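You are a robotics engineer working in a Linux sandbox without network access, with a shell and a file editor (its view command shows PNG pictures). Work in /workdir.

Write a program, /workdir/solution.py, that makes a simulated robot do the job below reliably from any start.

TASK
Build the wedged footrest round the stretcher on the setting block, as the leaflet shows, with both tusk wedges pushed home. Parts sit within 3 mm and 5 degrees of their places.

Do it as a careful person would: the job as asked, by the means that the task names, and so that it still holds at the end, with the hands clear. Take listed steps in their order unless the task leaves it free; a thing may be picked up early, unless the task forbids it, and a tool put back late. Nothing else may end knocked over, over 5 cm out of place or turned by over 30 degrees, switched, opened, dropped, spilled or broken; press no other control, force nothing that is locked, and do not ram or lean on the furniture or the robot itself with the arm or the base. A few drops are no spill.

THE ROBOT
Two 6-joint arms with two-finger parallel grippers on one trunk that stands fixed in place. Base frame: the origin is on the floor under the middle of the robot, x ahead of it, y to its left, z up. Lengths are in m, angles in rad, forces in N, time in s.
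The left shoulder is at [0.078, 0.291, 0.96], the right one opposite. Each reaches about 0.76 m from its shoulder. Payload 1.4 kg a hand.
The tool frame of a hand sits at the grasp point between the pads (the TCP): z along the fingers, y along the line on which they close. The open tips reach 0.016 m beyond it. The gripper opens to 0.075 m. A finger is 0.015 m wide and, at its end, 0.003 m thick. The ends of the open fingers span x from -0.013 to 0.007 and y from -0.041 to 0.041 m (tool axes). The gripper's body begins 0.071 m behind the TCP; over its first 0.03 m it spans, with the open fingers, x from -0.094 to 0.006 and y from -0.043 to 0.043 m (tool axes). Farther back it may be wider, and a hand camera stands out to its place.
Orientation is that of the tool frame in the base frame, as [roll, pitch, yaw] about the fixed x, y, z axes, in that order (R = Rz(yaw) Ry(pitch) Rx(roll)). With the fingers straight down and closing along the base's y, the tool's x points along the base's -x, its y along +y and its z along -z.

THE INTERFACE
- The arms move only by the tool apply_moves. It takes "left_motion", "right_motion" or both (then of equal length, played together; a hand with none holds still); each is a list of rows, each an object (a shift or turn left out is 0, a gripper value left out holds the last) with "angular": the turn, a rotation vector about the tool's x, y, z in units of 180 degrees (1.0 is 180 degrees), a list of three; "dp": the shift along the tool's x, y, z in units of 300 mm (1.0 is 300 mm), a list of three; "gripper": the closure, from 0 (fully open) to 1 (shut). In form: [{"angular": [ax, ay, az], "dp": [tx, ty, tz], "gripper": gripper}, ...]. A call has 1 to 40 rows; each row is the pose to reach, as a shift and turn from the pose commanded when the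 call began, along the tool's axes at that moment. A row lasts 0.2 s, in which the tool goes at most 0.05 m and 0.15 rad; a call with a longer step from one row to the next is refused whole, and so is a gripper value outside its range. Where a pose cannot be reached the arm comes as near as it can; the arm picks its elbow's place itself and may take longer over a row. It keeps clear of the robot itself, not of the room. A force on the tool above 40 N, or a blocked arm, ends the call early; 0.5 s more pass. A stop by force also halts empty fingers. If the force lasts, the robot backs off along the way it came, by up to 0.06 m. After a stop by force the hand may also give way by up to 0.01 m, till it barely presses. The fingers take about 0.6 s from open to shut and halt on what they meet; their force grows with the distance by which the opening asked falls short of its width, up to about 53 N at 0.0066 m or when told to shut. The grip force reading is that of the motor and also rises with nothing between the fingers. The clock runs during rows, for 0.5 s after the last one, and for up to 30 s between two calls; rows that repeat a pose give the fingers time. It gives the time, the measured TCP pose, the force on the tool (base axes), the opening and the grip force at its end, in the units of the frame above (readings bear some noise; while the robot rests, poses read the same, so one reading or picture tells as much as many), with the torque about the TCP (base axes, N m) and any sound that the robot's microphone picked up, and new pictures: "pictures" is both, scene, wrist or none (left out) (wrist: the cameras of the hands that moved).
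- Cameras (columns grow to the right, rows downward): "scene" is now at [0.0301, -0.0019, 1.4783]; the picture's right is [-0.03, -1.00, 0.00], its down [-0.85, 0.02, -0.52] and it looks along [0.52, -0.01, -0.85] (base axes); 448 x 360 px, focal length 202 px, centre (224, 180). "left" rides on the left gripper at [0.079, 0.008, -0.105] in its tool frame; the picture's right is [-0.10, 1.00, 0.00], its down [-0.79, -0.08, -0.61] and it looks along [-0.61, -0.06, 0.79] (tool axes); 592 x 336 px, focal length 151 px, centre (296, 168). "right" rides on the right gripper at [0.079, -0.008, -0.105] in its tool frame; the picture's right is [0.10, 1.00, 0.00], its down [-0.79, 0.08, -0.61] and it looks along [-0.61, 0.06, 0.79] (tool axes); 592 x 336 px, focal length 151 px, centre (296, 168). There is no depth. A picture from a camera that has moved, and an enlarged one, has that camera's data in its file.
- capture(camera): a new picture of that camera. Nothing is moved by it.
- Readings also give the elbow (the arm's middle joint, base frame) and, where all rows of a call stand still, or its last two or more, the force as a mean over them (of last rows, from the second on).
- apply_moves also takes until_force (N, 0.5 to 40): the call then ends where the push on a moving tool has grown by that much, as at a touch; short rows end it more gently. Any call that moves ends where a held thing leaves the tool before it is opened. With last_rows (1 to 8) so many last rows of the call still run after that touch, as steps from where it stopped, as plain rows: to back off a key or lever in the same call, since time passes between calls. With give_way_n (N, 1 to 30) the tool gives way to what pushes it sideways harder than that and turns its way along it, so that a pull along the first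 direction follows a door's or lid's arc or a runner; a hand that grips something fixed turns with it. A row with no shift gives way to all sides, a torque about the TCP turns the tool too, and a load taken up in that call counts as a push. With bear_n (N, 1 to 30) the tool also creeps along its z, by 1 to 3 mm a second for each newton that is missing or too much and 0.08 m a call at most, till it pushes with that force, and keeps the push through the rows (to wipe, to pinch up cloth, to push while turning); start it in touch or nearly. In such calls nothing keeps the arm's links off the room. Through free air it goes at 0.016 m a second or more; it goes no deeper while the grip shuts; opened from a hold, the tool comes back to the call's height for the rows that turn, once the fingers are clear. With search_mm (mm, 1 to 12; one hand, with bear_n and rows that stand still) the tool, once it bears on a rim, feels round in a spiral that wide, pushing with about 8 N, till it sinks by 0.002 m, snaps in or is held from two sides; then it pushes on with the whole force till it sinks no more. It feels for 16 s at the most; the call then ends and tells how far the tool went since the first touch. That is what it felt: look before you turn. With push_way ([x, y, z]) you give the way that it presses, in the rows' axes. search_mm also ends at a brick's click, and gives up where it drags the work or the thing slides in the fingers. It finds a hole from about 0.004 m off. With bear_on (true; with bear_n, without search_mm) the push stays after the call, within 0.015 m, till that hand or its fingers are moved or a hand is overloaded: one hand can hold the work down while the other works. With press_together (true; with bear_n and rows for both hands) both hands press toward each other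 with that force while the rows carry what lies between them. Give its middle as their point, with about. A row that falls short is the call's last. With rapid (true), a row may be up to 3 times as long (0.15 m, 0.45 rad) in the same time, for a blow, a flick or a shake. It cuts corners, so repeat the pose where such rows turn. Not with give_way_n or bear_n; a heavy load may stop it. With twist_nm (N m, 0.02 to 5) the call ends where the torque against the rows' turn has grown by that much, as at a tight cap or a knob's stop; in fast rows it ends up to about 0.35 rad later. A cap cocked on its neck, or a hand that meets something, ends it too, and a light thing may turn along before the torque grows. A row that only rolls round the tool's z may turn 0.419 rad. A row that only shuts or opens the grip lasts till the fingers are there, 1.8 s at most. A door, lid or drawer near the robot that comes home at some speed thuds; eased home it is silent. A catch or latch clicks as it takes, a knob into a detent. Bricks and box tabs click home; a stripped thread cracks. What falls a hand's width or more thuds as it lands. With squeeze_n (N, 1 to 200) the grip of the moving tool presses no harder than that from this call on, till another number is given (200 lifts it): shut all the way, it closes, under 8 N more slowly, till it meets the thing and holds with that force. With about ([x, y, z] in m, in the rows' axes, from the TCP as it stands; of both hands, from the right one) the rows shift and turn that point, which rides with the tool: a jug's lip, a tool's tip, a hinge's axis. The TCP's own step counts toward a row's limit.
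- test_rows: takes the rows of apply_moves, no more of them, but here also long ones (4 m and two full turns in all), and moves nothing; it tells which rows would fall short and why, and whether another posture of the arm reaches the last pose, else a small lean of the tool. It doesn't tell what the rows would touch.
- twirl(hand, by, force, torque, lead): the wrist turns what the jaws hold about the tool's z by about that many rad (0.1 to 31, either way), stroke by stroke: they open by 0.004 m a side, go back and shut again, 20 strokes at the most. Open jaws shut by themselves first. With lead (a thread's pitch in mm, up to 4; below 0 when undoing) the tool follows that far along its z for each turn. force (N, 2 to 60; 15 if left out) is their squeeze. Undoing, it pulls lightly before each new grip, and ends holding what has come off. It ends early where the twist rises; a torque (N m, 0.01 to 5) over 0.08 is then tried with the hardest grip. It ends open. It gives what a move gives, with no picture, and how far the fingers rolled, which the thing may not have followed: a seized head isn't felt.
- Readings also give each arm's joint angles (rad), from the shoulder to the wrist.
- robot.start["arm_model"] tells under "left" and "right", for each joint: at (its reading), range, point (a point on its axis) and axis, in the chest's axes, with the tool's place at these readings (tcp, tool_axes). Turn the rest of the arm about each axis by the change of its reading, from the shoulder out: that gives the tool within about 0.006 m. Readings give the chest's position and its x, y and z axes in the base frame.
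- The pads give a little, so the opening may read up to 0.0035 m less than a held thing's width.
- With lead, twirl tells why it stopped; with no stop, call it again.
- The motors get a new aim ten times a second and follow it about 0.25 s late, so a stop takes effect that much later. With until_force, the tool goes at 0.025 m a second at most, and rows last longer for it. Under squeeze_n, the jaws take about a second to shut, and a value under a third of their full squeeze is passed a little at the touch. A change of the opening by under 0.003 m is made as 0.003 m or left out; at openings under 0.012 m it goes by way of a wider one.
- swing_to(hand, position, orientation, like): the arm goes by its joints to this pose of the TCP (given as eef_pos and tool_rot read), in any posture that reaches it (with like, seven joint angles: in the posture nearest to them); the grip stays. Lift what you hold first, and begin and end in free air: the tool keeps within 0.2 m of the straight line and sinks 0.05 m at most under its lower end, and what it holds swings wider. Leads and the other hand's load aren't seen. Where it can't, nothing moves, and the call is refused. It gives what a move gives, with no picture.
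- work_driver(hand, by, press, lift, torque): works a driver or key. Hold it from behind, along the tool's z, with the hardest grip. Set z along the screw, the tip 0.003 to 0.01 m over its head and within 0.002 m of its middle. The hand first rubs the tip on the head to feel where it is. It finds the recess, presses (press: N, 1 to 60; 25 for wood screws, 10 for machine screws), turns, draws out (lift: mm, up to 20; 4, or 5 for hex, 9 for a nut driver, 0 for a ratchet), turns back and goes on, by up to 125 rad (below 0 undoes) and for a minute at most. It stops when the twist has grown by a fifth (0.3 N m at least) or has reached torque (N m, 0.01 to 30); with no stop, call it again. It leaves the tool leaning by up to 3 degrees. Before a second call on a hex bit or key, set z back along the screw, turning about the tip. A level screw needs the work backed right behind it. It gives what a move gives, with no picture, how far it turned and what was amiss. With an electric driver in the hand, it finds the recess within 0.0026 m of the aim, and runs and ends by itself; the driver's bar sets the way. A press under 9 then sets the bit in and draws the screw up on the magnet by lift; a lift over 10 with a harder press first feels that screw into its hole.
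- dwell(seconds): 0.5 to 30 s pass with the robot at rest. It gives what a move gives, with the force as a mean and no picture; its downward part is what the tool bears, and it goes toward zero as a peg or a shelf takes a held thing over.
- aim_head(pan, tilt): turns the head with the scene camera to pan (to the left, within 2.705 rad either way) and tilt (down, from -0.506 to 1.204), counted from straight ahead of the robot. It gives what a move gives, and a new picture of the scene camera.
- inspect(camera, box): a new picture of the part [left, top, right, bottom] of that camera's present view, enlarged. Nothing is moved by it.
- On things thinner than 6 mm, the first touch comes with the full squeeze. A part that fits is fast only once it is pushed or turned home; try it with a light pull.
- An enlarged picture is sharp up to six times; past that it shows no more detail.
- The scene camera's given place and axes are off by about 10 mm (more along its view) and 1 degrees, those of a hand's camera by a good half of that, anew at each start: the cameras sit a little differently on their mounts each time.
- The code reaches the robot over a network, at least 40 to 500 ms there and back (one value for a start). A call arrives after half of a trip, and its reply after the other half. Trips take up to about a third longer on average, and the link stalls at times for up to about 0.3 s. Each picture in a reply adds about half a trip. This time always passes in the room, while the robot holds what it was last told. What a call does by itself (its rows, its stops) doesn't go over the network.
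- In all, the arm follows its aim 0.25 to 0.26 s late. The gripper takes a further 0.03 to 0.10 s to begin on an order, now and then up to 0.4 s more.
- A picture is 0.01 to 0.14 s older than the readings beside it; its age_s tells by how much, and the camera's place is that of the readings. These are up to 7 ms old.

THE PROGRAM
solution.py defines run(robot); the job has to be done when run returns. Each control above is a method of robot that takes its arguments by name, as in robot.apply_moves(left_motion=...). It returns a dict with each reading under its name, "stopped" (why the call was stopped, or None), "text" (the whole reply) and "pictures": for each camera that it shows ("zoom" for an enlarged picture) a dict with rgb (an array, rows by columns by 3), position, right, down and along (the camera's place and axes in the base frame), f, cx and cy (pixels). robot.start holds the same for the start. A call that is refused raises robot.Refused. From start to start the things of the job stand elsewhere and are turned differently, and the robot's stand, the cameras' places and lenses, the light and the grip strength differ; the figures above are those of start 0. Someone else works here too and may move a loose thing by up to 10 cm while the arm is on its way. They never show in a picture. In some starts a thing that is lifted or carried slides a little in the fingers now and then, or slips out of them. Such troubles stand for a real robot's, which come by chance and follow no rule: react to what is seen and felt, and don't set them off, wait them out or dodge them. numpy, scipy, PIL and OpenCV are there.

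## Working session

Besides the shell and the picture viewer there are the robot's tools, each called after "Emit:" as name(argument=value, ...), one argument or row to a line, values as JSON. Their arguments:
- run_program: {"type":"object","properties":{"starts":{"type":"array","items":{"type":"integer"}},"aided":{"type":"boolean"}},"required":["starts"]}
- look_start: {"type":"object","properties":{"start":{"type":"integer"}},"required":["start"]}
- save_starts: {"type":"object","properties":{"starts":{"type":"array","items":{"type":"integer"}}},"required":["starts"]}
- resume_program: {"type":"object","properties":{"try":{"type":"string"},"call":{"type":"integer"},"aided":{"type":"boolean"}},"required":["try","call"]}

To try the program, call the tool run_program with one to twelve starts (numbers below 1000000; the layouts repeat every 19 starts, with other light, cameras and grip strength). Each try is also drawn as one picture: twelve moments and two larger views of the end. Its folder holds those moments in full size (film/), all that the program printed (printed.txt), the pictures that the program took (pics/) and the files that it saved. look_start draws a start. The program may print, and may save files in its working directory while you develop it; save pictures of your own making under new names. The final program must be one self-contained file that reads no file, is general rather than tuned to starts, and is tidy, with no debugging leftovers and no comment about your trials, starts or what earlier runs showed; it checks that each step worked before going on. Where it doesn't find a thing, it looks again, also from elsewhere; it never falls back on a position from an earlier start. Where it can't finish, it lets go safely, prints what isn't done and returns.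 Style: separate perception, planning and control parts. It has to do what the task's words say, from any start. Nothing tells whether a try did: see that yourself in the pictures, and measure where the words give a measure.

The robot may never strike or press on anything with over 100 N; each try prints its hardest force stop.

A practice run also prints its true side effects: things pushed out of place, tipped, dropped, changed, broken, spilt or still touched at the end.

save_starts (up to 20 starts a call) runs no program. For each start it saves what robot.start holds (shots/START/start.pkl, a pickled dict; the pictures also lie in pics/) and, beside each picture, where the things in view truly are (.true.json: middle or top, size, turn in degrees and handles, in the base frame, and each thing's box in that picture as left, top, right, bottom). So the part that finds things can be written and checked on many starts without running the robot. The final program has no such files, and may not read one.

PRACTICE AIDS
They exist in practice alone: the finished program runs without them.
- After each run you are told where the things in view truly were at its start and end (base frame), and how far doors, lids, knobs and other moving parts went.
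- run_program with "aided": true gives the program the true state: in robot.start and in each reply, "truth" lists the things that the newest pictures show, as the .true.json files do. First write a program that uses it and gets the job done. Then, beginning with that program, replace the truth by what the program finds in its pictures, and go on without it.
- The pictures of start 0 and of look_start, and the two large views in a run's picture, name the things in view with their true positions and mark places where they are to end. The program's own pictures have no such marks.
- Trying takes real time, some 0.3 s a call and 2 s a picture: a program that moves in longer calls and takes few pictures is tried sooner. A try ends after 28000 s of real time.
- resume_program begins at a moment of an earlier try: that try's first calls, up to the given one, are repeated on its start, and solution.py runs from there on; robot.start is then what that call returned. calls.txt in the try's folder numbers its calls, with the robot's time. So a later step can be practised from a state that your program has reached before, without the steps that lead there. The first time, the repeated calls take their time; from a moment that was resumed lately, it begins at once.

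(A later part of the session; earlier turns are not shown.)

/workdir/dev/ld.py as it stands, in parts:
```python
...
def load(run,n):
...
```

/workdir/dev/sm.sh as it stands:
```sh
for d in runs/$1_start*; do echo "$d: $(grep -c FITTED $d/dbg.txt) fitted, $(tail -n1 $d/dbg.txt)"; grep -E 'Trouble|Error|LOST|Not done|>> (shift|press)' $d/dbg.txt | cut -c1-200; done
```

Emit:
run_program(
  starts=[137,138,139,140,141,142,143,144],
  aided=true,
)

```text
start 137: the program ran to its end; ended at 1404 s after 728 calls; force stops 0; side effects: none; picture: runs/035_start137/film.png
truly, at the start (base frame, m): leg board middle [0.439, 0.296, 0.8], turned -100.0 degrees; tusk wedge middle [0.399, 0.211, 0.777], turned -99.0 degrees; notched rail middle [0.437, -0.224, 0.756], turned 165.0 degrees; tread board middle [0.42, 0.393, 0.749], turned -8.0 degrees; leg board middle [0.605, -0.112, 0.8], turned -61.0 degrees; tusk wedge middle [0.364, -0.01, 0.777], turned -99.0 degrees; notched rail middle [0.463, -0.335, 0.756], turned -173.0 degrees; tread board middle [0.437, 0.497, 0.749], turned 179.0 degrees; walnut peg middle [0.392, 0.168, 0.766], turned -99.0 degrees; walnut peg middle [0.385, 0.125, 0.766], turned -99.0 degrees; walnut peg middle [0.378, 0.081, 0.766], turned -99.0 degrees; walnut peg middle [0.371, 0.038, 0.766], turned -99.0 degrees; peg holder middle [0.382, 0.103, 0.749], turned -99.0 degrees; tenoned stretcher middle [0.501, 0.1, 0.799], turned -90.0 degrees
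truly, at the end (base frame, m): leg board middle [0.5, 0.199, 0.8], turned -90.0 degrees; tusk wedge middle [0.502, -0.019, 0.805], turned -90.0 degrees; notched rail middle [0.553, 0.099, 0.844], turned 90.0 degrees; tread board middle [0.466, 0.098, 0.869], turned -89.0 degrees; leg board middle [0.502, -0.001, 0.8], turned -90.0 degrees; tusk wedge middle [0.5, 0.217, 0.805], turned 90.0 degrees; notched rail middle [0.448, 0.099, 0.844], turned -89.0 degrees; tread board middle [0.536, 0.098, 0.869], turned 91.0 degrees; walnut peg middle [0.465, 0.199, 0.858], turned -100.0 degrees; walnut peg middle [0.467, -0.001, 0.858], turned -148.0 degrees; walnut peg middle [0.537, -0.001, 0.858], turned -55.0 degrees; walnut peg middle [0.535, 0.199, 0.858], turned -144.0 degrees; star knob middle [0.396, -0.46, 0.752], turned 90.0 degrees; seat slat middle [0.449, -0.533, 0.75], turned 1.0 degrees; seat slat middle [0.446, -0.604, 0.75], turned 0.0 degrees; star knob middle [0.476, -0.46, 0.752], turned 90.0 degrees

start 138: the program ran to its end; ended at 1138 s after 601 calls; force stops 0; side effects: none; picture: runs/035_start138/film.png
truly, at the start (base frame, m): leg board middle [0.42, 0.233, 0.8], turned -88.0 degrees; tusk wedge middle [0.262, 0.087, 0.777], turned -77.0 degrees; notched rail middle [0.373, -0.253, 0.756], turned 11.0 degrees; tread board middle [0.49, 0.319, 0.749], turned -5.0 degrees; leg board middle [0.427, -0.135, 0.8], turned -79.0 degrees; tusk wedge middle [0.313, -0.131, 0.777], turned -77.0 degrees; notched rail middle [0.397, -0.389, 0.756], turned -169.0 degrees; tread board middle [0.525, 0.435, 0.749], turned 9.0 degrees; walnut peg middle [0.272, 0.045, 0.766], turned -77.0 degrees; walnut peg middle [0.282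, 0.002, 0.766], turned -77.0 degrees; walnut peg middle [0.292, -0.041, 0.766], turned -77.0 degrees; walnut peg middle [0.302, -0.084, 0.766], turned -77.0 degrees; peg holder middle [0.287, -0.019, 0.749], turned -77.0 degrees; tenoned stretcher middle [0.451, 0.05, 0.799], turned -90.0 degrees
truly, at the end (base frame, m): leg board middle [0.452, 0.15, 0.8], turned -90.0 degrees; tusk wedge middle [0.451, -0.067, 0.805], turned -90.0 degrees; notched rail middle [0.4, 0.051, 0.844], turned 90.0 degrees; tread board middle [0.417, 0.051, 0.869], turned -90.0 degrees; leg board middle [0.451, -0.049, 0.8], turned -90.0 degrees; tusk wedge middle [0.452, 0.168, 0.805], turned 90.0 degrees; notched rail middle [0.503, 0.05, 0.844], turned -90.0 degrees; tread board middle [0.487, 0.05, 0.869], turned -90.0 degrees; walnut peg middle [0.487, 0.15, 0.858], turned -78.0 degrees; walnut peg middle [0.417, 0.151, 0.858], turned -77.0 degrees; walnut peg middle [0.416, -0.049, 0.858], turned -92.0 degrees; walnut peg middle [0.486, -0.05, 0.858], turned -79.0 degrees; star knob middle [0.346, -0.51, 0.752], turned 90.0 degrees; seat slat middle [0.399, -0.583, 0.75], turned 1.0 degrees; seat slat middle [0.396, -0.654, 0.75], turned 0.0 degrees; star knob middle [0.426, -0.51, 0.752], turned 90.0 degrees

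start 139: the program ran to its end; ended at 1041 s after 559 calls; force stops 0; side effects: none; picture: runs/035_start139/film.png
truly, at the start (base frame, m): leg board middle [0.387, 0.146, 0.8], turned -89.0 degrees; tusk wedge middle [0.333, 0.079, 0.777], turned -122.0 degrees; notched rail middle [0.402, -0.345, 0.756], turned 17.0 degrees; tread board middle [0.338, 0.206, 0.749], turned 2.0 degrees; leg board middle [0.406, -0.252, 0.8], turned -87.0 degrees; tusk wedge middle [0.215, -0.111, 0.777], turned -122.0 degrees; notched rail middle [0.413, -0.469, 0.756], turned -177.0 degrees; tread board middle [0.347, 0.351, 0.749], turned 7.0 degrees; walnut peg middle [0.31, 0.043, 0.766], turned -122.0 degrees; walnut peg middle [0.287, 0.005, 0.766], turned -122.0 degrees; walnut peg middle [0.263, -0.032, 0.766], turned -122.0 degrees; walnut peg middle [0.24, -0.069, 0.766], turned -122.0 degrees; tenoned stretcher middle [0.401, -0.05, 0.799], turned -90.0 degrees; peg holder middle [0.275, -0.013, 0.749], turned -122.0 degrees; leaflet middle [0.661, -0.052, 0.873], turned -75.0 degrees
truly, at the end (base frame, m): leg board middle [0.402, 0.05, 0.8], turned -90.0 degrees; tusk wedge middle [0.402, 0.068, 0.805], turned 90.0 degrees; notched rail middle [0.453, -0.051, 0.844], turned 89.0 degrees; tread board middle [0.366, -0.051, 0.869], turned -91.0 degrees; leg board middle [0.4, -0.15, 0.8], turned -91.0 degrees; tusk wedge middle [0.4, -0.168, 0.805], turned -91.0 degrees; notched rail middle [0.349, -0.05, 0.844], turned -91.0 degrees; tread board middle [0.436, -0.052, 0.869], turned -91.0 degrees; walnut peg middle [0.367, 0.05, 0.858], turned -43.0 degrees; walnut peg middle [0.365, -0.15, 0.858], turned 123.0 degrees; walnut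 peg middle [0.437, 0.049, 0.858], turned -34.0 degrees; walnut peg middle [0.435, -0.151, 0.858], turned 169.0 degrees; star knob middle [0.296, -0.61, 0.752], turned 90.0 degrees; star knob middle [0.376, -0.61, 0.752], turned 90.0 degrees; seat slat middle [0.349, -0.683, 0.75], turned 1.0 degrees; seat slat middle [0.346, -0.754, 0.75], turned 0.0 degrees

start 140: the program ran to its end; ended at 1353 s after 790 calls; force stops 0; side effects: none; picture: runs/035_start140/film.png
truly, at the start (base frame, m): leg board middle [0.452, 0.23, 0.8], turned -98.0 degrees; tusk wedge middle [0.382, -0.004, 0.777], turned -101.0 degrees; notched rail middle [0.446, -0.275, 0.756], turned 0.0 degrees; tread board middle [0.416, 0.344, 0.749], turned 20.0 degrees; leg board middle [0.555, -0.211, 0.8], turned -98.0 degrees; tusk wedge middle [0.338, -0.223, 0.777], turned -101.0 degrees; notched rail middle [0.519, -0.409, 0.756], turned 47.0 degrees; tread board middle [0.528, 0.112, 0.749], turned 5.0 degrees; walnut peg middle [0.374, -0.046, 0.766], turned -101.0 degrees; walnut peg middle [0.365, -0.089, 0.766], turned -101.0 degrees; walnut peg middle [0.357, -0.132, 0.766], turned -101.0 degrees; walnut peg middle [0.348, -0.175, 0.766], turned -101.0 degrees; star knob middle [0.396, -0.56, 0.752], turned 90.0 degrees; tenoned stretcher middle [0.501, 0.0, 0.799], turned -90.0 degrees; star knob middle [0.476, -0.56, 0.752], turned 90.0 degrees; seat slat middle [0.449, -0.633, 0.75], turned 1.0 degrees
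truly, at the end (base frame, m): leg board middle [0.5, 0.101, 0.8], turned -90.0 degrees; tusk wedge middle [0.5, 0.119, 0.805], turned 90.0 degrees; notched rail middle [0.448, 0.001, 0.844], turned 90.0 degrees; tread board middle [0.535, 0.001, 0.869], turned -90.0 degrees; leg board middle [0.501, -0.099, 0.8], turned -90.0 degrees; tusk wedge middle [0.501, -0.117, 0.805], turned -90.0 degrees; notched rail middle [0.552, 0.001, 0.844], turned 90.0 degrees; tread board middle [0.465, 0.0, 0.869], turned -90.0 degrees; walnut peg middle [0.465, 0.1, 0.858], turned -42.0 degrees; walnut peg middle [0.536, -0.099, 0.858], turned 146.0 degrees; walnut peg middle [0.535, 0.101, 0.858], turned -101.0 degrees; walnut peg middle [0.465, -0.099, 0.858], turned -54.0 degrees; star knob middle [0.396, -0.561, 0.752], turned 90.0 degrees; seat slat middle [0.449, -0.633, 0.75], turned 1.0 degrees; star knob middle [0.476, -0.56, 0.752], turned 90.0 degrees; seat slat middle [0.446, -0.704, 0.75], turned 0.0 degrees

start 141: the program ran to its end; ended at 1267 s after 735 calls; force stops 0; side effects: none; picture: runs/035_start141/film.png
truly, at the start (base frame, m): leg board middle [0.443, 0.186, 0.8], turned -100.0 degrees; tusk wedge middle [0.324, 0.057, 0.777], turned -88.0 degrees; notched rail middle [0.418, -0.244, 0.756], turned 9.0 degrees; tread board middle [0.423, 0.255, 0.749], turned 0.0 degrees; leg board middle [0.466, -0.184, 0.8], turned -91.0 degrees; tusk wedge middle [0.333, -0.166, 0.777], turned -88.0 degrees; notched rail middle [0.626, -0.427, 0.756], turned 86.0 degrees; tread board middle [0.414, 0.345, 0.749], turned -5.0 degrees; walnut peg middle [0.325, 0.014, 0.766], turned -88.0 degrees; walnut peg middle [0.327, -0.03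, 0.766], turned -88.0 degrees; walnut peg middle [0.329, -0.074, 0.766], turned -88.0 degrees; walnut peg middle [0.331, -0.118, 0.766], turned -88.0 degrees; peg holder middle [0.328, -0.052, 0.749], turned -88.0 degrees; tenoned stretcher middle [0.501, 0.0, 0.799], turned -90.0 degrees
truly, at the end (base frame, m): leg board middle [0.5, 0.101, 0.8], turned -89.0 degrees; tusk wedge middle [0.5, 0.119, 0.805], turned 91.0 degrees; notched rail middle [0.553, 0.002, 0.844], turned 90.0 degrees; tread board middle [0.466, 0.0, 0.869], turned -89.0 degrees; leg board middle [0.501, -0.099, 0.8], turned -89.0 degrees; tusk wedge middle [0.502, -0.117, 0.805], turned -89.0 degrees; notched rail middle [0.449, 0.001, 0.844], turned -90.0 degrees; tread board middle [0.535, 0.001, 0.869], turned -89.0 degrees; walnut peg middle [0.535, 0.101, 0.858], turned -123.0 degrees; walnut peg middle [0.536, -0.098, 0.858], turned -55.0 degrees; walnut peg middle [0.466, -0.099, 0.858], turned -169.0 degrees; walnut peg middle [0.465, 0.101, 0.858], turned -39.0 degrees; star knob middle [0.396, -0.56, 0.752], turned 90.0 degrees; seat slat middle [0.449, -0.633, 0.75], turned 1.0 degrees; star knob middle [0.476, -0.56, 0.752], turned 90.0 degrees; seat slat middle [0.446, -0.704, 0.75], turned 0.0 degrees

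start 142: the program ran to its end; ended at 1077 s after 755 calls; force stops 0; side effects: none; picture: runs/035_start142/film.png
truly, at the start (base frame, m): leg board middle [0.534, 0.11, 0.8], turned -105.0 degrees; tusk wedge middle [0.262, 0.001, 0.777], turned -64.0 degrees; notched rail middle [0.379, -0.371, 0.756], turned -12.0 degrees; tread board middle [0.402, 0.19, 0.749], turned 0.0 degrees; leg board middle [0.497, -0.28, 0.8], turned -98.0 degrees; tusk wedge middle [0.362, -0.2, 0.777], turned -64.0 degrees; notched rail middle [0.423, -0.528, 0.756], turned 21.0 degrees; tread board middle [0.475, 0.292, 0.749], turned -11.0 degrees; walnut peg middle [0.281, -0.038, 0.766], turned -64.0 degrees; walnut peg middle [0.301, -0.077, 0.766], turned -64.0 degrees; walnut peg middle [0.32, -0.117, 0.766], turned -64.0 degrees; walnut peg middle [0.34, -0.156, 0.766], turned -64.0 degrees; peg holder middle [0.311, -0.097, 0.749], turned -64.0 degrees; tenoned stretcher middle [0.451, -0.1, 0.799], turned -90.0 degrees
truly, at the end (base frame, m): leg board middle [0.45, 0.001, 0.8], turned -90.0 degrees; tusk wedge middle [0.452, -0.217, 0.804], turned -90.0 degrees; notched rail middle [0.503, -0.098, 0.844], turned 90.0 degrees; tread board middle [0.486, -0.098, 0.869], turned 90.0 degrees; leg board middle [0.451, -0.199, 0.8], turned -90.0 degrees; tusk wedge middle [0.45, 0.019, 0.805], turned 90.0 degrees; notched rail middle [0.399, -0.1, 0.844], turned 90.0 degrees; tread board middle [0.416, -0.1, 0.869], turned -90.0 degrees; walnut peg middle [0.486, 0.001, 0.858], turned -146.0 degrees; walnut peg middle [0.486, -0.199, 0.858], turned 130.0 degrees; walnut peg middle [0.416, -0.199, 0.858], turned 78.0 degrees; walnut peg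 middle [0.416, 0.0, 0.858], turned -168.0 degrees; star knob middle [0.346, -0.66, 0.752], turned 90.0 degrees; star knob middle [0.426, -0.66, 0.752], turned 90.0 degrees; seat slat middle [0.399, -0.733, 0.75], turned 1.0 degrees; seat slat middle [0.396, -0.804, 0.75], turned 0.0 degrees

start 143: the program ran to its end; ended at 956 s after 650 calls; force stops 0; side effects: none; picture: runs/035_start143/film.png
truly, at the start (base frame, m): leg board middle [0.445, 0.198, 0.8], turned -90.0 degrees; tusk wedge middle [0.384, 0.122, 0.777], turned -117.0 degrees; notched rail middle [0.35, -0.309, 0.756], turned -9.0 degrees; tread board middle [0.376, 0.279, 0.749], turned -2.0 degrees; leg board middle [0.496, -0.204, 0.8], turned -94.0 degrees; tusk wedge middle [0.281, -0.077, 0.777], turned -117.0 degrees; notched rail middle [0.527, -0.419, 0.756], turned 160.0 degrees; tread board middle [0.443, 0.405, 0.749], turned -11.0 degrees; walnut peg middle [0.364, 0.084, 0.766], turned -117.0 degrees; walnut peg middle [0.344, 0.045, 0.766], turned -117.0 degrees; walnut peg middle [0.324, 0.006, 0.766], turned -117.0 degrees; walnut peg middle [0.303, -0.034, 0.766], turned -117.0 degrees; peg holder middle [0.334, 0.025, 0.749], turned -117.0 degrees; tenoned stretcher middle [0.451, 0.0, 0.799], turned -90.0 degrees
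truly, at the end (base frame, m): leg board middle [0.452, 0.101, 0.8], turned -90.0 degrees; tusk wedge middle [0.452, 0.119, 0.805], turned 90.0 degrees; notched rail middle [0.399, 0.001, 0.844], turned 89.0 degrees; tread board middle [0.416, 0.001, 0.869], turned -91.0 degrees; leg board middle [0.45, -0.099, 0.8], turned -90.0 degrees; tusk wedge middle [0.45, -0.117, 0.805], turned -90.0 degrees; notched rail middle [0.503, 0.001, 0.844], turned -91.0 degrees; tread board middle [0.485, 0.0, 0.869], turned -90.0 degrees; walnut peg middle [0.417, 0.101, 0.858], turned -57.0 degrees; walnut peg middle [0.415, -0.099, 0.858], turned 167.0 degrees; walnut peg middle [0.486, 0.101, 0.858], turned -169.0 degrees; walnut peg middle [0.485, -0.099, 0.858], turned -56.0 degrees; star knob middle [0.346, -0.56, 0.752], turned 90.0 degrees; seat slat middle [0.399, -0.633, 0.75], turned 1.0 degrees; star knob middle [0.426, -0.56, 0.752], turned 90.0 degrees; seat slat middle [0.396, -0.704, 0.75], turned 0.0 degrees

start 144: the program ran to its end; ended at 1062 s after 638 calls; force stops 0; side effects: none; picture: runs/035_start144/film.png
truly, at the start (base frame, m): leg board middle [0.371, 0.199, 0.8], turned -88.0 degrees; tusk wedge middle [0.385, 0.146, 0.777], turned -91.0 degrees; notched rail middle [0.514, -0.402, 0.756], turned 20.0 degrees; tread board middle [0.467, 0.332, 0.749], turned -10.0 degrees; leg board middle [0.41, -0.175, 0.8], turned -62.0 degrees; tusk wedge middle [0.381, -0.078, 0.777], turned -91.0 degrees; notched rail middle [0.409, -0.276, 0.756], turned 175.0 degrees; tread board middle [0.515, 0.433, 0.749], turned 179.0 degrees; walnut peg middle [0.384, 0.103, 0.766], turned -91.0 degrees; walnut peg middle [0.383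, 0.059, 0.766], turned -91.0 degrees; walnut peg middle [0.383, 0.015, 0.766], turned -91.0 degrees; walnut peg middle [0.382, -0.029, 0.766], turned -91.0 degrees; peg holder middle [0.383, 0.037, 0.749], turned -91.0 degrees; tenoned stretcher middle [0.501, 0.05, 0.799], turned -90.0 degrees
truly, at the end (base frame, m): leg board middle [0.501, 0.151, 0.8], turned -90.0 degrees; tusk wedge middle [0.501, 0.169, 0.805], turned 90.0 degrees; notched rail middle [0.553, 0.051, 0.844], turned 90.0 degrees; tread board middle [0.466, 0.05, 0.869], turned -90.0 degrees; leg board middle [0.501, -0.049, 0.8], turned -90.0 degrees; tusk wedge middle [0.501, -0.067, 0.805], turned -90.0 degrees; notched rail middle [0.449, 0.051, 0.844], turned -90.0 degrees; tread board middle [0.536, 0.05, 0.869], turned 90.0 degrees; walnut peg middle [0.466, -0.049, 0.858], turned -170.0 degrees; walnut peg middle [0.536, 0.151, 0.858], turned -101.0 degrees; walnut peg middle [0.536, -0.049, 0.858], turned -56.0 degrees; walnut peg middle [0.466, 0.151, 0.858], turned -5.0 degrees; star knob middle [0.396, -0.51, 0.752], turned 90.0 degrees; seat slat middle [0.449, -0.583, 0.75], turned 1.0 degrees; seat slat middle [0.446, -0.654, 0.75], turned 0.0 degrees; star knob middle [0.476, -0.51, 0.752], turned 90.0 degrees
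```

```bash
cd /workdir; cat > dev/chk.py <<'E'
"""chk.py run : worst distance of parts from their places (absolute), from the last truths"""
import pickle,glob,sys,numpy as np
P={'leg board':[(0,e*100,800) for e in (1,-1)],'tusk wedge':[(0,e*118,805.5) for e in (1,-1)],'notched rail':[(s*52.5,0,844) for s in (1,-1)],
   'walnut peg':[(s*35,e*100,858) for s in (1,-1) for e in (1,-1)],'tread board':[(s*35,0,869) for s in (1,-1)],'tenoned stretcher':[(0,0,799)]}
for d in sorted(glob.glob(f'/workdir/runs/{sys.argv[1]}_start*')):
    L=pickle.load(open(d+'/log.pkl','rb')); S=[t for l in L for t in l['r'].get('truth',[]) if t['name']=='tenoned stretcher'][0]['centre']
    T=[t for l in L if l['r'].get('pictures') for t in l['r'].get('truth',[])][::-1]; out=[]
    for k,ps in P.items():
        e=[]
        for p in ps:
            q=np.array(p)+(S[0]*1e3,S[1]*1e3,0)
            t=next((t for t in T if t['name']==k and np.linalg.norm(np.array(t['centre'])*1e3-q)<15),None)
            e.append(np.inf if t is None else np.linalg.norm(np.array(t['centre'])*1e3-q))
        out.append(f'{k.split()[-1][:4]} {max(e):.1f}')
    print(d[-8:],*out)
E
python3 dev/chk.py 034; python3 dev/chk.py 035; bash dev/sm.sh 035; grep -h along runs/035_start137/dbg.txt runs/035_start139/dbg.txt runs/035_start141/dbg.txt| cut -c1-150
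```

```text
start128 boar 1.4 wedg 1.5 rail 1.8 peg 1.4 boar 1.4 stre 1.0
start131 boar 1.4 wedg 1.5 rail 1.8 peg 1.4 boar 1.0 stre 1.0
start133 boar 1.0 wedg 1.1 rail 1.1 peg 1.0 boar 2.2 stre 1.0
start135 boar 1.0 wedg 1.1 rail 1.1 peg 1.4 boar 1.0 stre 0.0
start136 boar 1.4 wedg 1.5 rail 1.1 peg 1.4 boar 1.0 stre 1.0
start145 boar 1.4 wedg 1.5 rail 1.1 peg 1.4 boar 1.4 stre 1.0
start150 boar 1.0 wedg 1.1 rail 1.1 peg 1.4 boar 0.0 stre 1.0
start155 boar 1.4 wedg 1.5 rail 2.1 peg 1.4 boar 1.0 stre 1.0
start137 boar 1.4 wedg 1.5 rail 1.1 peg 1.4 boar 2.0 stre 1.0
start138 boar 1.0 wedg 1.1 rail 1.8 peg 1.4 boar 1.4 stre 0.0
start139 boar 1.0 wedg 1.1 rail 1.1 peg 1.4 boar 2.0 stre 0.0
start140 boar 1.4 wedg 1.5 rail 1.8 peg 1.4 boar 1.4 stre 1.0
start141 boar 1.4 wedg 1.5 rail 2.1 peg 2.0 boar 1.4 stre 1.0
start142 boar 1.4 wedg 2.1 rail 2.1 peg 1.0 boar 2.0 stre 1.0
start143 boar 1.4 wedg 1.5 rail 1.1 peg 1.4 boar 1.0 stre 1.0
start144 boar 1.0 wedg 1.1 rail 1.1 peg 1.0 boar 0.0 stre 1.0
runs/035_start137: 11 fitted, END 728 1551
[34] >> shift peg holder 
Trouble: stopped in row 7 (left hand): the held thing left the tool; the commanded pose is now the measured one
[298] >> shift rail 
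runs/035_start138: 11 fitted, END 601 1292
[543] look l hand[-0.1  0.3 -0.3 -0.   0.  -0. ] str:0.85/91 rai:0.89/25 leg:0.97/102 tre:0.39/136 wed:0.90/56 | tre[-2.2 -8.6  0.   0.   0.   0.4] LOST ['tread'] (3.4s)
Trouble: the tread is not where it was
runs/035_start139: 11 fitted, END 559 1225
[33] >> shift peg holder 
runs/035_start140: 11 fitted, END 790 1546
[33] >> shift leg 
[60] >> shift tread 
runs/035_start141: 11 fitted, END 735 1500
[196] >> press  right 
runs/035_start142: 12 fitted, END 755 1335
[32] >> shift peg holder 
[243] >> press  right 
[278] >> shift wedge 
[352] >> press  right 
runs/035_start143: 11 fitted, END 650 1298
[34] >> shift peg holder 
[205] >> press  right 
runs/035_start144: 11 fitted, END 638 1262
[140] along [-109.1  106.2] est [np.float64(-108.4), np.float64(106.8)] [0.98, 0.72] [[502, 208, 800, -89.0, 0], [502, -6, 800, -90.0, 0]]
[146] along [-100.1  100.7] est [np.float64(-98.1), np.float64(98.6)] [0.96, 0.73] [[501, 199, 800, -90.0, 0], [502, 0, 800, -90.0, 0]]
[427] along [1.1] est [np.float64(1.6)] [1.0] [[500, 199, 800, -89.0, 0], [502, -1, 800, -89.0, 0]]
[716] along [1.2] est [np.float64(1.4)] [1.0] [[500, 199, 800, -90.0, 0], [502, -1, 800, -90.0, 0]]
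[128] along [-107.2  105.9] est [np.float64(-107.3), np.float64(105.8)] [0.99, 0.96] [[402, 57, 800, -89.0, 0], [401, -155, 800, -90.0, 0]]
[132] along [-100.5  100. ] est [np.float64(-99.6), np.float64(99.0)] [0.97, 0.98] [[402, 50, 800, -90.0, 0], [400, -150, 800, -90.0, 0]]
[314] along [0.1] est [np.float64(0.6)] [0.97] [[402, 50, 800, -90.0, 0], [400, -150, 800, -90.0, 0]]
[547] along [0.] est [np.float64(-0.7)] [0.0] [[402, 50, 800, -90.0, 0], [400, -150, 800, -91.0, 0]]
[104] along [-107.   106.7] est [np.float64(-107.0), np.float64(107.2)] [0.99, 0.97] [[501, 107, 800, -89.0, 0], [502, -106, 800, -90.0, 0]]
[108] along [-100.1  100. ] est [np.float64(-98.0), np.float64(98.4)] [0.98, 1.0] [[501, 100, 800, -90.0, 0], [502, -100, 800, -90.0, 0]]
[417] along [-4.4] est [np.float64(-4.2)] [1.0] [[501, 104, 800, -90.0, 0], [502, -95, 800, -90.0, 0]]
[419] along [-3.2] est [np.float64(-4.2)] [0.98] [[501, 103, 800, -90.0, 0], [502, -97, 800, -90.0, 1]]
[421] along [-2.5] est [np.float64(-4.2)] [0.96] [[500, 103, 800, -89.0, 1], [502, -97, 800, -89.0, 0]]
[423] along [-2.3] est [np.float64(-4.2)] [0.98] [[500, 103, 800, -89.0, 1], [502, -97, 800, -89.0, 1]]
[425] along [-2.] est [np.float64(-4.2)] [0.98] [[500, 102, 800, -89.0, 1], [502, -98, 800, -89.0, 1]]
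[427] along [-1.2] est [np.float64(-4.2)] [0.93] [[500, 101, 800, -89.0, 1], [502, -99, 800, -89.0, 1]]
[429] along [-0.3] est [np.float64(-4.2)] [0.91] [[500, 101, 800, -89.0, 1], [502, -99, 800, -89.0, 1]]
[723] along [-1.3] est [np.float64(-1.2)] [1.0] [[500, 101, 800, -89.0, 0], [501, -99, 800, -89.0, 0]]
```

Emit:
run_program(
  starts=[146,148,149,151,153,154,156,157],
  aided=true,
)

```text
start 146: the program ran to its end; ended at 1155 s after 679 calls; force stops 0; side effects: none; picture: runs/036_start146/film.png
truly, at the start (base frame, m): leg board middle [0.423, 0.247, 0.8], turned -76.0 degrees; tusk wedge middle [0.335, 0.138, 0.777], turned -70.0 degrees; notched rail middle [0.415, -0.243, 0.756], turned -8.0 degrees; tread board middle [0.446, 0.322, 0.749], turned 0.0 degrees; leg board middle [0.555, -0.164, 0.8], turned -74.0 degrees; tusk wedge middle [0.412, -0.073, 0.777], turned -70.0 degrees; notched rail middle [0.495, -0.321, 0.756], turned 180.0 degrees; tread board middle [0.453, 0.442, 0.749], turned -9.0 degrees; walnut peg middle [0.349, 0.097, 0.766], turned -70.0 degrees; walnut peg middle [0.365, 0.056, 0.766], turned -70.0 degrees; walnut peg middle [0.38, 0.015, 0.766], turned -70.0 degrees; walnut peg middle [0.395, -0.027, 0.766], turned -70.0 degrees; star knob middle [0.396, -0.51, 0.752], turned 90.0 degrees; tenoned stretcher middle [0.501, 0.05, 0.799], turned -90.0 degrees; peg holder middle [0.372, 0.035, 0.749], turned -70.0 degrees; star knob middle [0.476, -0.51, 0.752], turned 90.0 degrees
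truly, at the end (base frame, m): leg board middle [0.5, 0.151, 0.8], turned -90.0 degrees; tusk wedge middle [0.502, -0.067, 0.805], turned -90.0 degrees; notched rail middle [0.449, 0.051, 0.844], turned 90.0 degrees; tread board middle [0.467, 0.05, 0.869], turned -90.0 degrees; leg board middle [0.501, -0.049, 0.8], turned -90.0 degrees; tusk wedge middle [0.501, 0.169, 0.805], turned 90.0 degrees; notched rail middle [0.553, 0.051, 0.844], turned -90.0 degrees; tread board middle [0.536, 0.05, 0.869], turned -90.0 degrees; walnut peg middle [0.467, -0.049, 0.858], turned -94.0 degrees; walnut peg middle [0.536, 0.151, 0.858], turned -84.0 degrees; walnut peg middle [0.537, -0.049, 0.858], turned -33.0 degrees; walnut peg middle [0.466, 0.151, 0.858], turned -121.0 degrees; star knob middle [0.396, -0.51, 0.752], turned 90.0 degrees; seat slat middle [0.449, -0.583, 0.75], turned 1.0 degrees; seat slat middle [0.446, -0.654, 0.75], turned 0.0 degrees; star knob middle [0.476, -0.51, 0.752], turned 90.0 degrees

start 148: the program ran to its end; ended at 1097 s after 629 calls; force stops 0; side effects: none; picture: runs/036_start148/film.png
truly, at the start (base frame, m): leg board middle [0.519, 0.177, 0.8], turned -89.0 degrees; tusk wedge middle [0.332, 0.007, 0.777], turned -91.0 degrees; notched rail middle [0.35, -0.447, 0.756], turned -18.0 degrees; tread board middle [0.381, 0.265, 0.749], turned -175.0 degrees; leg board middle [0.464, -0.257, 0.8], turned -84.0 degrees; tusk wedge middle [0.328, -0.217, 0.777], turned -91.0 degrees; notched rail middle [0.431, -0.331, 0.756], turned -12.0 degrees; tread board middle [0.436, 0.366, 0.749], turned -5.0 degrees; walnut peg middle [0.331, -0.036, 0.766], turned -91.0 degrees; walnut peg middle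 [0.331, -0.08, 0.766], turned -91.0 degrees; walnut peg middle [0.33, -0.124, 0.766], turned -91.0 degrees; walnut peg middle [0.329, -0.168, 0.766], turned -91.0 degrees; peg holder middle [0.33, -0.102, 0.749], turned -91.0 degrees; tenoned stretcher middle [0.451, -0.05, 0.799], turned -90.0 degrees
truly, at the end (base frame, m): leg board middle [0.451, 0.05, 0.8], turned -90.0 degrees; tusk wedge middle [0.452, 0.068, 0.805], turned 90.0 degrees; notched rail middle [0.399, -0.049, 0.844], turned 90.0 degrees; tread board middle [0.416, -0.049, 0.869], turned 90.0 degrees; leg board middle [0.45, -0.149, 0.8], turned -90.0 degrees; tusk wedge middle [0.451, -0.167, 0.805], turned -90.0 degrees; notched rail middle [0.503, -0.05, 0.844], turned 90.0 degrees; tread board middle [0.486, -0.05, 0.869], turned -90.0 degrees; walnut peg middle [0.416, 0.051, 0.858], turned -39.0 degrees; walnut peg middle [0.486, 0.05, 0.858], turned -146.0 degrees; walnut peg middle [0.486, -0.15, 0.858], turned -56.0 degrees; walnut peg middle [0.416, -0.149, 0.858], turned 146.0 degrees; star knob middle [0.346, -0.61, 0.752], turned 90.0 degrees; seat slat middle [0.399, -0.683, 0.75], turned 1.0 degrees; star knob middle [0.426, -0.61, 0.752], turned 90.0 degrees; seat slat middle [0.396, -0.754, 0.75], turned 0.0 degrees

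start 149: the program ran to its end; ended at 1055 s after 664 calls; force stops 0; side effects: none; picture: runs/036_start149/film.png
truly, at the start (base frame, m): leg board middle [0.453, 0.077, 0.8], turned -96.0 degrees; tusk wedge middle [0.322, 0.099, 0.777], turned -85.0 degrees; notched rail middle [0.474, -0.416, 0.756], turned -2.0 degrees; tread board middle [0.377, 0.181, 0.749], turned -2.0 degrees; leg board middle [0.338, -0.304, 0.8], turned -73.0 degrees; tusk wedge middle [0.341, -0.124, 0.777], turned -85.0 degrees; notched rail middle [0.406, -0.225, 0.756], turned 12.0 degrees; tread board middle [0.378, 0.268, 0.749], turned -2.0 degrees; walnut peg middle [0.326, 0.056, 0.766], turned -85.0 degrees; walnut peg middle [0.329, 0.012, 0.766], turned -85.0 degrees; walnut peg middle [0.333, -0.031, 0.766], turned -85.0 degrees; walnut peg middle [0.337, -0.075, 0.766], turned -85.0 degrees; tenoned stretcher middle [0.451, -0.1, 0.799], turned -90.0 degrees; peg holder middle [0.331, -0.01, 0.749], turned -85.0 degrees
truly, at the end (base frame, m): leg board middle [0.452, -0.001, 0.8], turned -90.0 degrees; tusk wedge middle [0.452, 0.017, 0.805], turned 90.0 degrees; notched rail middle [0.503, -0.101, 0.844], turned 90.0 degrees; tread board middle [0.486, -0.1, 0.869], turned 89.0 degrees; leg board middle [0.45, -0.201, 0.8], turned -90.0 degrees; tusk wedge middle [0.45, -0.219, 0.805], turned -90.0 degrees; notched rail middle [0.399, -0.101, 0.844], turned 90.0 degrees; tread board middle [0.416, -0.101, 0.869], turned -90.0 degrees; walnut peg middle [0.485, -0.201, 0.858], turned -125.0 degrees; walnut peg middle [0.417, -0.001, 0.858], turned -35.0 degrees; walnut peg middle [0.487, -0.001, 0.858], turned -48.0 degrees; walnut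 peg middle [0.415, -0.201, 0.858], turned 100.0 degrees; star knob middle [0.346, -0.66, 0.752], turned 90.0 degrees; star knob middle [0.426, -0.66, 0.752], turned 90.0 degrees; seat slat middle [0.399, -0.733, 0.75], turned 1.0 degrees; seat slat middle [0.396, -0.804, 0.75], turned 0.0 degrees

start 151: the program ran to its end; ended at 956 s after 545 calls; force stops 0; side effects: none; picture: runs/036_start151/film.png
truly, at the start (base frame, m): leg board middle [0.513, 0.176, 0.8], turned -95.0 degrees; tusk wedge middle [0.216, -0.008, 0.777], turned -87.0 degrees; notched rail middle [0.382, -0.307, 0.756], turned 6.0 degrees; tread board middle [0.398, 0.266, 0.749], turned 3.0 degrees; leg board middle [0.466, -0.206, 0.8], turned -54.0 degrees; tusk wedge middle [0.227, -0.232, 0.777], turned -87.0 degrees; notched rail middle [0.329, -0.364, 0.756], turned 176.0 degrees; tread board middle [0.322, 0.363, 0.749], turned 175.0 degrees; walnut peg middle [0.218, -0.051, 0.766], turned -87.0 degrees; walnut peg middle [0.22, -0.095, 0.766], turned -87.0 degrees; walnut peg middle [0.223, -0.139, 0.766], turned -87.0 degrees; walnut peg middle [0.225, -0.183, 0.766], turned -87.0 degrees; peg holder middle [0.221, -0.117, 0.749], turned -87.0 degrees; tenoned stretcher middle [0.401, 0.0, 0.799], turned -90.0 degrees; leaflet middle [0.647, -0.217, 0.873], turned -89.0 degrees
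truly, at the end (base frame, m): leg board middle [0.402, 0.099, 0.8], turned -91.0 degrees; tusk wedge middle [0.402, 0.117, 0.805], turned 89.0 degrees; notched rail middle [0.349, 0.0, 0.844], turned 89.0 degrees; tread board middle [0.436, -0.001, 0.869], turned -91.0 degrees; leg board middle [0.4, -0.1, 0.8], turned -91.0 degrees; tusk wedge middle [0.4, -0.118, 0.805], turned -91.0 degrees; notched rail middle [0.453, -0.001, 0.844], turned -91.0 degrees; tread board middle [0.366, 0.001, 0.869], turned 89.0 degrees; walnut peg middle [0.437, 0.099, 0.858], turned -41.0 degrees; walnut peg middle [0.368, 0.1, 0.858], turned -80.0 degrees; walnut peg middle [0.435, -0.101, 0.858], turned -148.0 degrees; walnut peg middle [0.365, -0.1, 0.858], turned -170.0 degrees; star knob middle [0.296, -0.56, 0.752], turned 90.0 degrees; seat slat middle [0.349, -0.633, 0.75], turned 1.0 degrees; star knob middle [0.376, -0.56, 0.752], turned 90.0 degrees; seat slat middle [0.346, -0.704, 0.75], turned 0.0 degrees

start 153: the program ran to its end; ended at 1005 s after 603 calls; force stops 0; side effects: none; picture: runs/036_start153/film.png
truly, at the start (base frame, m): leg board middle [0.429, 0.239, 0.8], turned -106.0 degrees; tusk wedge middle [0.338, 0.046, 0.777], turned -95.0 degrees; notched rail middle [0.359, -0.359, 0.756], turned 162.0 degrees; tread board middle [0.41, 0.337, 0.749], turned -3.0 degrees; leg board middle [0.473, -0.19, 0.8], turned -69.0 degrees; tusk wedge middle [0.32, -0.177, 0.777], turned -95.0 degrees; notched rail middle [0.344, -0.264, 0.756], turned 8.0 degrees; tread board middle [0.375, 0.437, 0.749], turned 8.0 degrees; walnut peg middle [0.335, 0.003, 0.766], turned -95.0 degrees; walnut peg middle [0.331, -0.041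, 0.766], turned -95.0 degrees; walnut peg middle [0.327, -0.085, 0.766], turned -95.0 degrees; walnut peg middle [0.324, -0.129, 0.766], turned -95.0 degrees; peg holder middle [0.329, -0.063, 0.749], turned -95.0 degrees; tenoned stretcher middle [0.451, 0.05, 0.799], turned -90.0 degrees
truly, at the end (base frame, m): leg board middle [0.451, 0.15, 0.8], turned -90.0 degrees; tusk wedge middle [0.451, 0.168, 0.805], turned 90.0 degrees; notched rail middle [0.502, 0.05, 0.844], turned -90.0 degrees; tread board middle [0.416, 0.05, 0.869], turned -90.0 degrees; leg board middle [0.451, -0.049, 0.8], turned -90.0 degrees; tusk wedge middle [0.451, -0.067, 0.805], turned -90.0 degrees; notched rail middle [0.399, 0.051, 0.844], turned 90.0 degrees; tread board middle [0.486, 0.05, 0.869], turned -90.0 degrees; walnut peg middle [0.486, -0.05, 0.858], turned -169.0 degrees; walnut peg middle [0.416, -0.049, 0.858], turned -180.0 degrees; walnut peg middle [0.486, 0.15, 0.858], turned -56.0 degrees; walnut peg middle [0.416, 0.15, 0.858], turned -75.0 degrees; star knob middle [0.346, -0.51, 0.752], turned 90.0 degrees; seat slat middle [0.399, -0.583, 0.75], turned 1.0 degrees; seat slat middle [0.396, -0.654, 0.75], turned 0.0 degrees; star knob middle [0.426, -0.51, 0.752], turned 90.0 degrees

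start 154: the program ran to its end; ended at 1028 s after 568 calls; force stops 0; side effects: none; picture: runs/036_start154/film.png
truly, at the start (base frame, m): leg board middle [0.296, 0.305, 0.8], turned -84.0 degrees; tusk wedge middle [0.276, 0.199, 0.777], turned -78.0 degrees; notched rail middle [0.343, -0.167, 0.756], turned 8.0 degrees; tread board middle [0.315, 0.37, 0.749], turned -1.0 degrees; leg board middle [0.448, -0.079, 0.8], turned -99.0 degrees; tusk wedge middle [0.321, -0.02, 0.777], turned -78.0 degrees; notched rail middle [0.477, -0.232, 0.756], turned -1.0 degrees; tread board middle [0.399, 0.516, 0.749], turned 4.0 degrees; walnut peg middle [0.285, 0.157, 0.766], turned -78.0 degrees; walnut peg middle [0.294, 0.114, 0.766], turned -78.0 degrees; walnut peg middle [0.303, 0.071, 0.766], turned -78.0 degrees; walnut peg middle [0.312, 0.028, 0.766], turned -78.0 degrees; star knob middle [0.296, -0.46, 0.752], turned 90.0 degrees; tenoned stretcher middle [0.401, 0.1, 0.799], turned -90.0 degrees; star knob middle [0.376, -0.46, 0.752], turned 90.0 degrees; peg holder middle [0.298, 0.092, 0.749], turned -78.0 degrees
truly, at the end (base frame, m): leg board middle [0.401, 0.2, 0.8], turned -90.0 degrees; tusk wedge middle [0.401, 0.218, 0.805], turned 90.0 degrees; notched rail middle [0.453, 0.1, 0.844], turned 90.0 degrees; tread board middle [0.366, 0.1, 0.869], turned -90.0 degrees; leg board middle [0.401, 0.0, 0.8], turned -90.0 degrees; tusk wedge middle [0.401, -0.018, 0.805], turned -90.0 degrees; notched rail middle [0.349, 0.1, 0.844], turned 90.0 degrees; tread board middle [0.435, 0.101, 0.869], turned -90.0 degrees; walnut peg middle [0.436, 0.0, 0.858], turned -148.0 degrees; walnut peg middle [0.436, 0.2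, 0.858], turned -56.0 degrees; walnut peg middle [0.366, 0.001, 0.858], turned 134.0 degrees; walnut peg middle [0.366, 0.2, 0.858], turned -30.0 degrees; star knob middle [0.296, -0.46, 0.752], turned 90.0 degrees; seat slat middle [0.349, -0.533, 0.75], turned 0.0 degrees; seat slat middle [0.346, -0.604, 0.75], turned 0.0 degrees; star knob middle [0.376, -0.46, 0.752], turned 90.0 degrees

start 156: the program ran to its end; ended at 117 s after 79 calls; force stops 0; side effects: none; picture: runs/036_start156/film.png
truly, at the start (base frame, m): leg board middle [0.439, 0.296, 0.8], turned -100.0 degrees; tusk wedge middle [0.399, 0.211, 0.777], turned -99.0 degrees; notched rail middle [0.437, -0.225, 0.756], turned 165.0 degrees; tread board middle [0.421, 0.393, 0.749], turned -8.0 degrees; leg board middle [0.605, -0.113, 0.8], turned -61.0 degrees; tusk wedge middle [0.364, -0.01, 0.777], turned -99.0 degrees; notched rail middle [0.463, -0.335, 0.756], turned -173.0 degrees; tread board middle [0.437, 0.497, 0.749], turned 179.0 degrees; walnut peg middle [0.392, 0.168, 0.766], turned -99.0 degrees; walnut peg middle [0.385, 0.125, 0.766], turned -99.0 degrees; walnut peg middle [0.378, 0.081, 0.766], turned -99.0 degrees; walnut peg middle [0.371, 0.038, 0.766], turned -99.0 degrees; star knob middle [0.396, -0.46, 0.752], turned 90.0 degrees; star knob middle [0.476, -0.46, 0.752], turned 90.0 degrees; seat slat middle [0.449, -0.533, 0.75], turned 1.0 degrees; peg holder middle [0.382, 0.103, 0.749], turned -99.0 degrees
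truly, at the end (base frame, m): leg board middle [0.439, 0.296, 0.8], turned -100.0 degrees; tusk wedge middle [0.399, 0.211, 0.777], turned -99.0 degrees; notched rail middle [0.437, -0.225, 0.756], turned 165.0 degrees; tread board middle [0.421, 0.393, 0.749], turned -8.0 degrees; leg board middle [0.605, -0.113, 0.8], turned -61.0 degrees; tusk wedge middle [0.364, -0.01, 0.777], turned -99.0 degrees; notched rail middle [0.463, -0.335, 0.756], turned -173.0 degrees; tread board middle [0.437, 0.497, 0.749], turned 179.0 degrees; walnut peg middle [0.392, 0.168, 0.766], turned -99.0 degrees; walnut peg middle [0.385, 0.125, 0.766], turned -99.0 degrees; walnut peg middle [0.378, 0.081, 0.766], turned -99.0 degrees; walnut peg middle [0.371, 0.038, 0.766], turned -99.0 degrees; star knob middle [0.396, -0.46, 0.752], turned 90.0 degrees; seat slat middle [0.449, -0.533, 0.75], turned 1.0 degrees; seat slat middle [0.446, -0.604, 0.75], turned 0.0 degrees; star knob middle [0.476, -0.46, 0.752], turned 90.0 degrees

start 157: the program ran to its end; ended at 1158 s after 635 calls; force stops 0; side effects: none; picture: runs/036_start157/film.png
truly, at the start (base frame, m): leg board middle [0.419, 0.233, 0.8], turned -88.0 degrees; tusk wedge middle [0.262, 0.087, 0.777], turned -77.0 degrees; notched rail middle [0.373, -0.253, 0.756], turned 11.0 degrees; tread board middle [0.49, 0.319, 0.749], turned -5.0 degrees; leg board middle [0.427, -0.135, 0.8], turned -79.0 degrees; tusk wedge middle [0.313, -0.131, 0.777], turned -77.0 degrees; notched rail middle [0.397, -0.389, 0.756], turned -169.0 degrees; tread board middle [0.525, 0.436, 0.749], turned 9.0 degrees; walnut peg middle [0.272, 0.045, 0.766], turned -77.0 degrees; walnut peg middle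 [0.282, 0.002, 0.766], turned -77.0 degrees; walnut peg middle [0.292, -0.041, 0.766], turned -77.0 degrees; walnut peg middle [0.302, -0.083, 0.766], turned -77.0 degrees; peg holder middle [0.287, -0.019, 0.749], turned -77.0 degrees; tenoned stretcher middle [0.451, 0.05, 0.799], turned -90.0 degrees
truly, at the end (base frame, m): leg board middle [0.451, 0.151, 0.8], turned -90.0 degrees; tusk wedge middle [0.451, -0.067, 0.805], turned -90.0 degrees; notched rail middle [0.399, 0.051, 0.844], turned 90.0 degrees; tread board middle [0.415, 0.052, 0.869], turned -90.0 degrees; leg board middle [0.45, -0.049, 0.8], turned -90.0 degrees; tusk wedge middle [0.451, 0.169, 0.805], turned 90.0 degrees; notched rail middle [0.502, 0.051, 0.844], turned -90.0 degrees; tread board middle [0.486, 0.051, 0.869], turned -90.0 degrees; walnut peg middle [0.485, -0.049, 0.858], turned -140.0 degrees; walnut peg middle [0.486, 0.151, 0.858], turned -55.0 degrees; walnut peg middle [0.416, 0.151, 0.858], turned -14.0 degrees; walnut peg middle [0.415, -0.048, 0.858], turned -136.0 degrees; star knob middle [0.346, -0.51, 0.752], turned 90.0 degrees; seat slat middle [0.399, -0.583, 0.75], turned 1.0 degrees; seat slat middle [0.396, -0.654, 0.75], turned 0.0 degrees; star knob middle [0.426, -0.51, 0.752], turned 90.0 degrees
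```

```bash
cd /workdir; python3 dev/chk.py 036; bash dev/sm.sh 036
```

```text
start146 boar 1.4 wedg 1.5 rail 1.1 peg 1.4 boar 1.0 stre 1.0
start148 boar 1.4 wedg 1.1 rail 1.1 peg 1.0 boar 1.0 stre 1.0
start149 boar 1.4 wedg 1.5 rail 1.1 peg 1.4 boar 1.0 stre 1.0
start151 boar 1.4 wedg 1.5 rail 1.1 peg 2.0 boar 1.0 stre 0.0
start153 boar 1.0 wedg 1.1 rail 1.5 peg 1.0 boar 0.0 stre 0.0
start154 boar 0.0 wedg 0.5 rail 0.5 peg 1.0 boar 1.4 stre 0.0
start156 boar inf wedg inf rail inf peg inf boar inf stre 0.0
start157 boar 1.4 wedg 1.1 rail 1.8 peg 2.2 boar 2.2 stre 1.0
runs/036_start146: 11 fitted, END 679 1389
[35] >> shift peg holder 
[220] >> shift wedge 
runs/036_start148: 11 fitted, END 629 1276
Trouble: the tread has been moved
runs/036_start149: 11 fitted, END 664 1320
[33] >> shift leg 
[58] >> shift rail 
[578] look l hand[-1.2 -0.4  0.7 -0.1  0.1 -0. ] str:0.96/38 peg:0.95/91 leg:1.00/14 rai:1.00/18 tre:1.00/23 leg:0.93/133 rai:0.92/43 tre:0.59/143 peg:1.00/1 wed:0.95/26 wed:1.00/1 | tre[39.6 45.1  0.
Trouble: the tread is not where it was
runs/036_start151: 11 fitted, END 545 1167
runs/036_start153: 11 fitted, END 603 1227
runs/036_start154: 11 fitted, END 568 1298
[39] >> shift peg holder 
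runs/036_start156: 0 fitted, END 79 279
[34] >> shift leg 
[34] >> shift leg 
Trouble: there is no way to bring a leg to its place
[43] >> shift leg 
[43] >> shift leg 
Trouble: there is no way to bring a leg to its place
[52] >> shift leg 
[52] >> shift leg 
Trouble: there is no way to bring a leg to its place
[61] >> shift leg 
[61] >> shift leg 
Trouble: there is no way to bring a leg to its place
[70] >> shift leg 
[70] >> shift leg 
Trouble: there is no way to bring a leg to its place
[79] >> shift leg 
[79] >> shift leg 
Trouble: there is no way to bring a leg to its place
Not done. Parts not in their places: leg, leg, wedge, wedge, rail, rail, peg, peg, peg, peg, tread, tread
runs/036_start157: 11 fitted, END 635 1368
[188] >> shift wedge 
```

```bash
cd /workdir; head -30 runs/036_start156/dbg.txt | cut -c1-260; grep -m1 found runs/035_start137/dbg.txt; python3 -c "
import cv2;im=cv2.imread('runs/036_start156/map_0016.jpg');print(im.shape);cv2.imwrite('v/a.png',im)"
```

```text
mount left [-2.6  0.5  1.8 -0.2 -0.3 -0.2]
mount right [-9.9  5.6  1.3  0.5 -0.1 -0.4]
[17] map None
[20] look l hand[  3.  -13.2   9.1   1.3   2.8  -5.6] peg:1.00/37 leg:1.00/78 tre:1.00/77 tre:1.00/100 wed:1.00/9 |   (1.2s)
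[23] look l hand[-1.8 -3.  -1.5  0.3  0.2 -0.1] peg:0.70/71 leg:0.86/64 rai:0.96/82 tre:0.96/94 leg:0.97/38 rai:0.91/71 tre:0.89/65 wed:1.00/8 wed:0.77/14 |   (1.5s)
[28] look r hand[ -3.9 -24.5   4.1  -0.9   2.1   2. ] rai:1.00/59 rai:0.88/48 |   (2.7s)
[32] look r hand[-1.1  0.4  3.7  0.2  0.8  0.4] peg:0.94/67 leg:0.99/121 rai:1.00/42 tre:1.00/19 leg:1.00/24 rai:1.00/40 tre:0.95/48 wed:1.00/15 wed:1.00/12 |   (0.9s)
[34] found s(284,-800,-90) p(384,83,-99) l(442,277,79) r(462,-358,6) t(441,477,-1) l(607,-135,119) r(437,-247,165) t(424,373,171)
[34] >> shift leg 
[34] >> shift leg 
Trouble: there is no way to bring a leg to its place
[34] >> take_stock
[34] >> retire left
[34] >> retire right
[43] map None
[43] found s(284,-800,-90) p(384,83,-99) l(443,277,79) r(462,-359,7) t(441,478,-1) l(606,-136,119) r(437,-247,164) t(424,374,171)
[43] >> shift leg 
[43] >> shift leg 
Trouble: there is no way to bring a leg to its place
[43] >> take_stock
[43] >> retire left
[43] >> retire right
[52] map None
[52] found s(284,-800,-90) p(384,83,-99) l(443,277,79) r(462,-359,7) t(441,478,-1) l(606,-136,119) r(437,-247,164) t(424,374,171)
[52] >> shift leg 
[52] >> shift leg 
Trouble: there is no way to bring a leg to its place
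[52] >> take_stock
[52] >> retire left
[52] >> retire right
[34] found s(506,96,-90) p(387,99,-99) l(445,294,79) r(466,-341,7) t(443,494,179) l(610,-118,119) r(441,-230,165) t(426,390,172)[ WARN:0@0.017] global loadsave.cpp:275 findDecoder imread_('runs/036_start156/map_0016.jpg'): can't open/read file: check file path/integrity
Traceback (most recent call last):
  File "<string>", line 2, in <module>
    import cv2;im=cv2.imread('runs/036_start156/map_0016.jpg');print(im.shape);cv2.imwrite('v/a.png',im)
                                                                     ^^^^^^^^
AttributeError: 'NoneType' object has no attribute 'shape'
```

```bash
cd /workdir; python3 -c "
import cv2;im=cv2.imread('runs/036_start156/map_0017.jpg');print(im.shape);cv2.imwrite('v/a.png',cv2.resize(im,None,fx=1.4,fy=1.4))"; ls v/a.png
```

```text
(270, 1034, 3)
v/a.png
```

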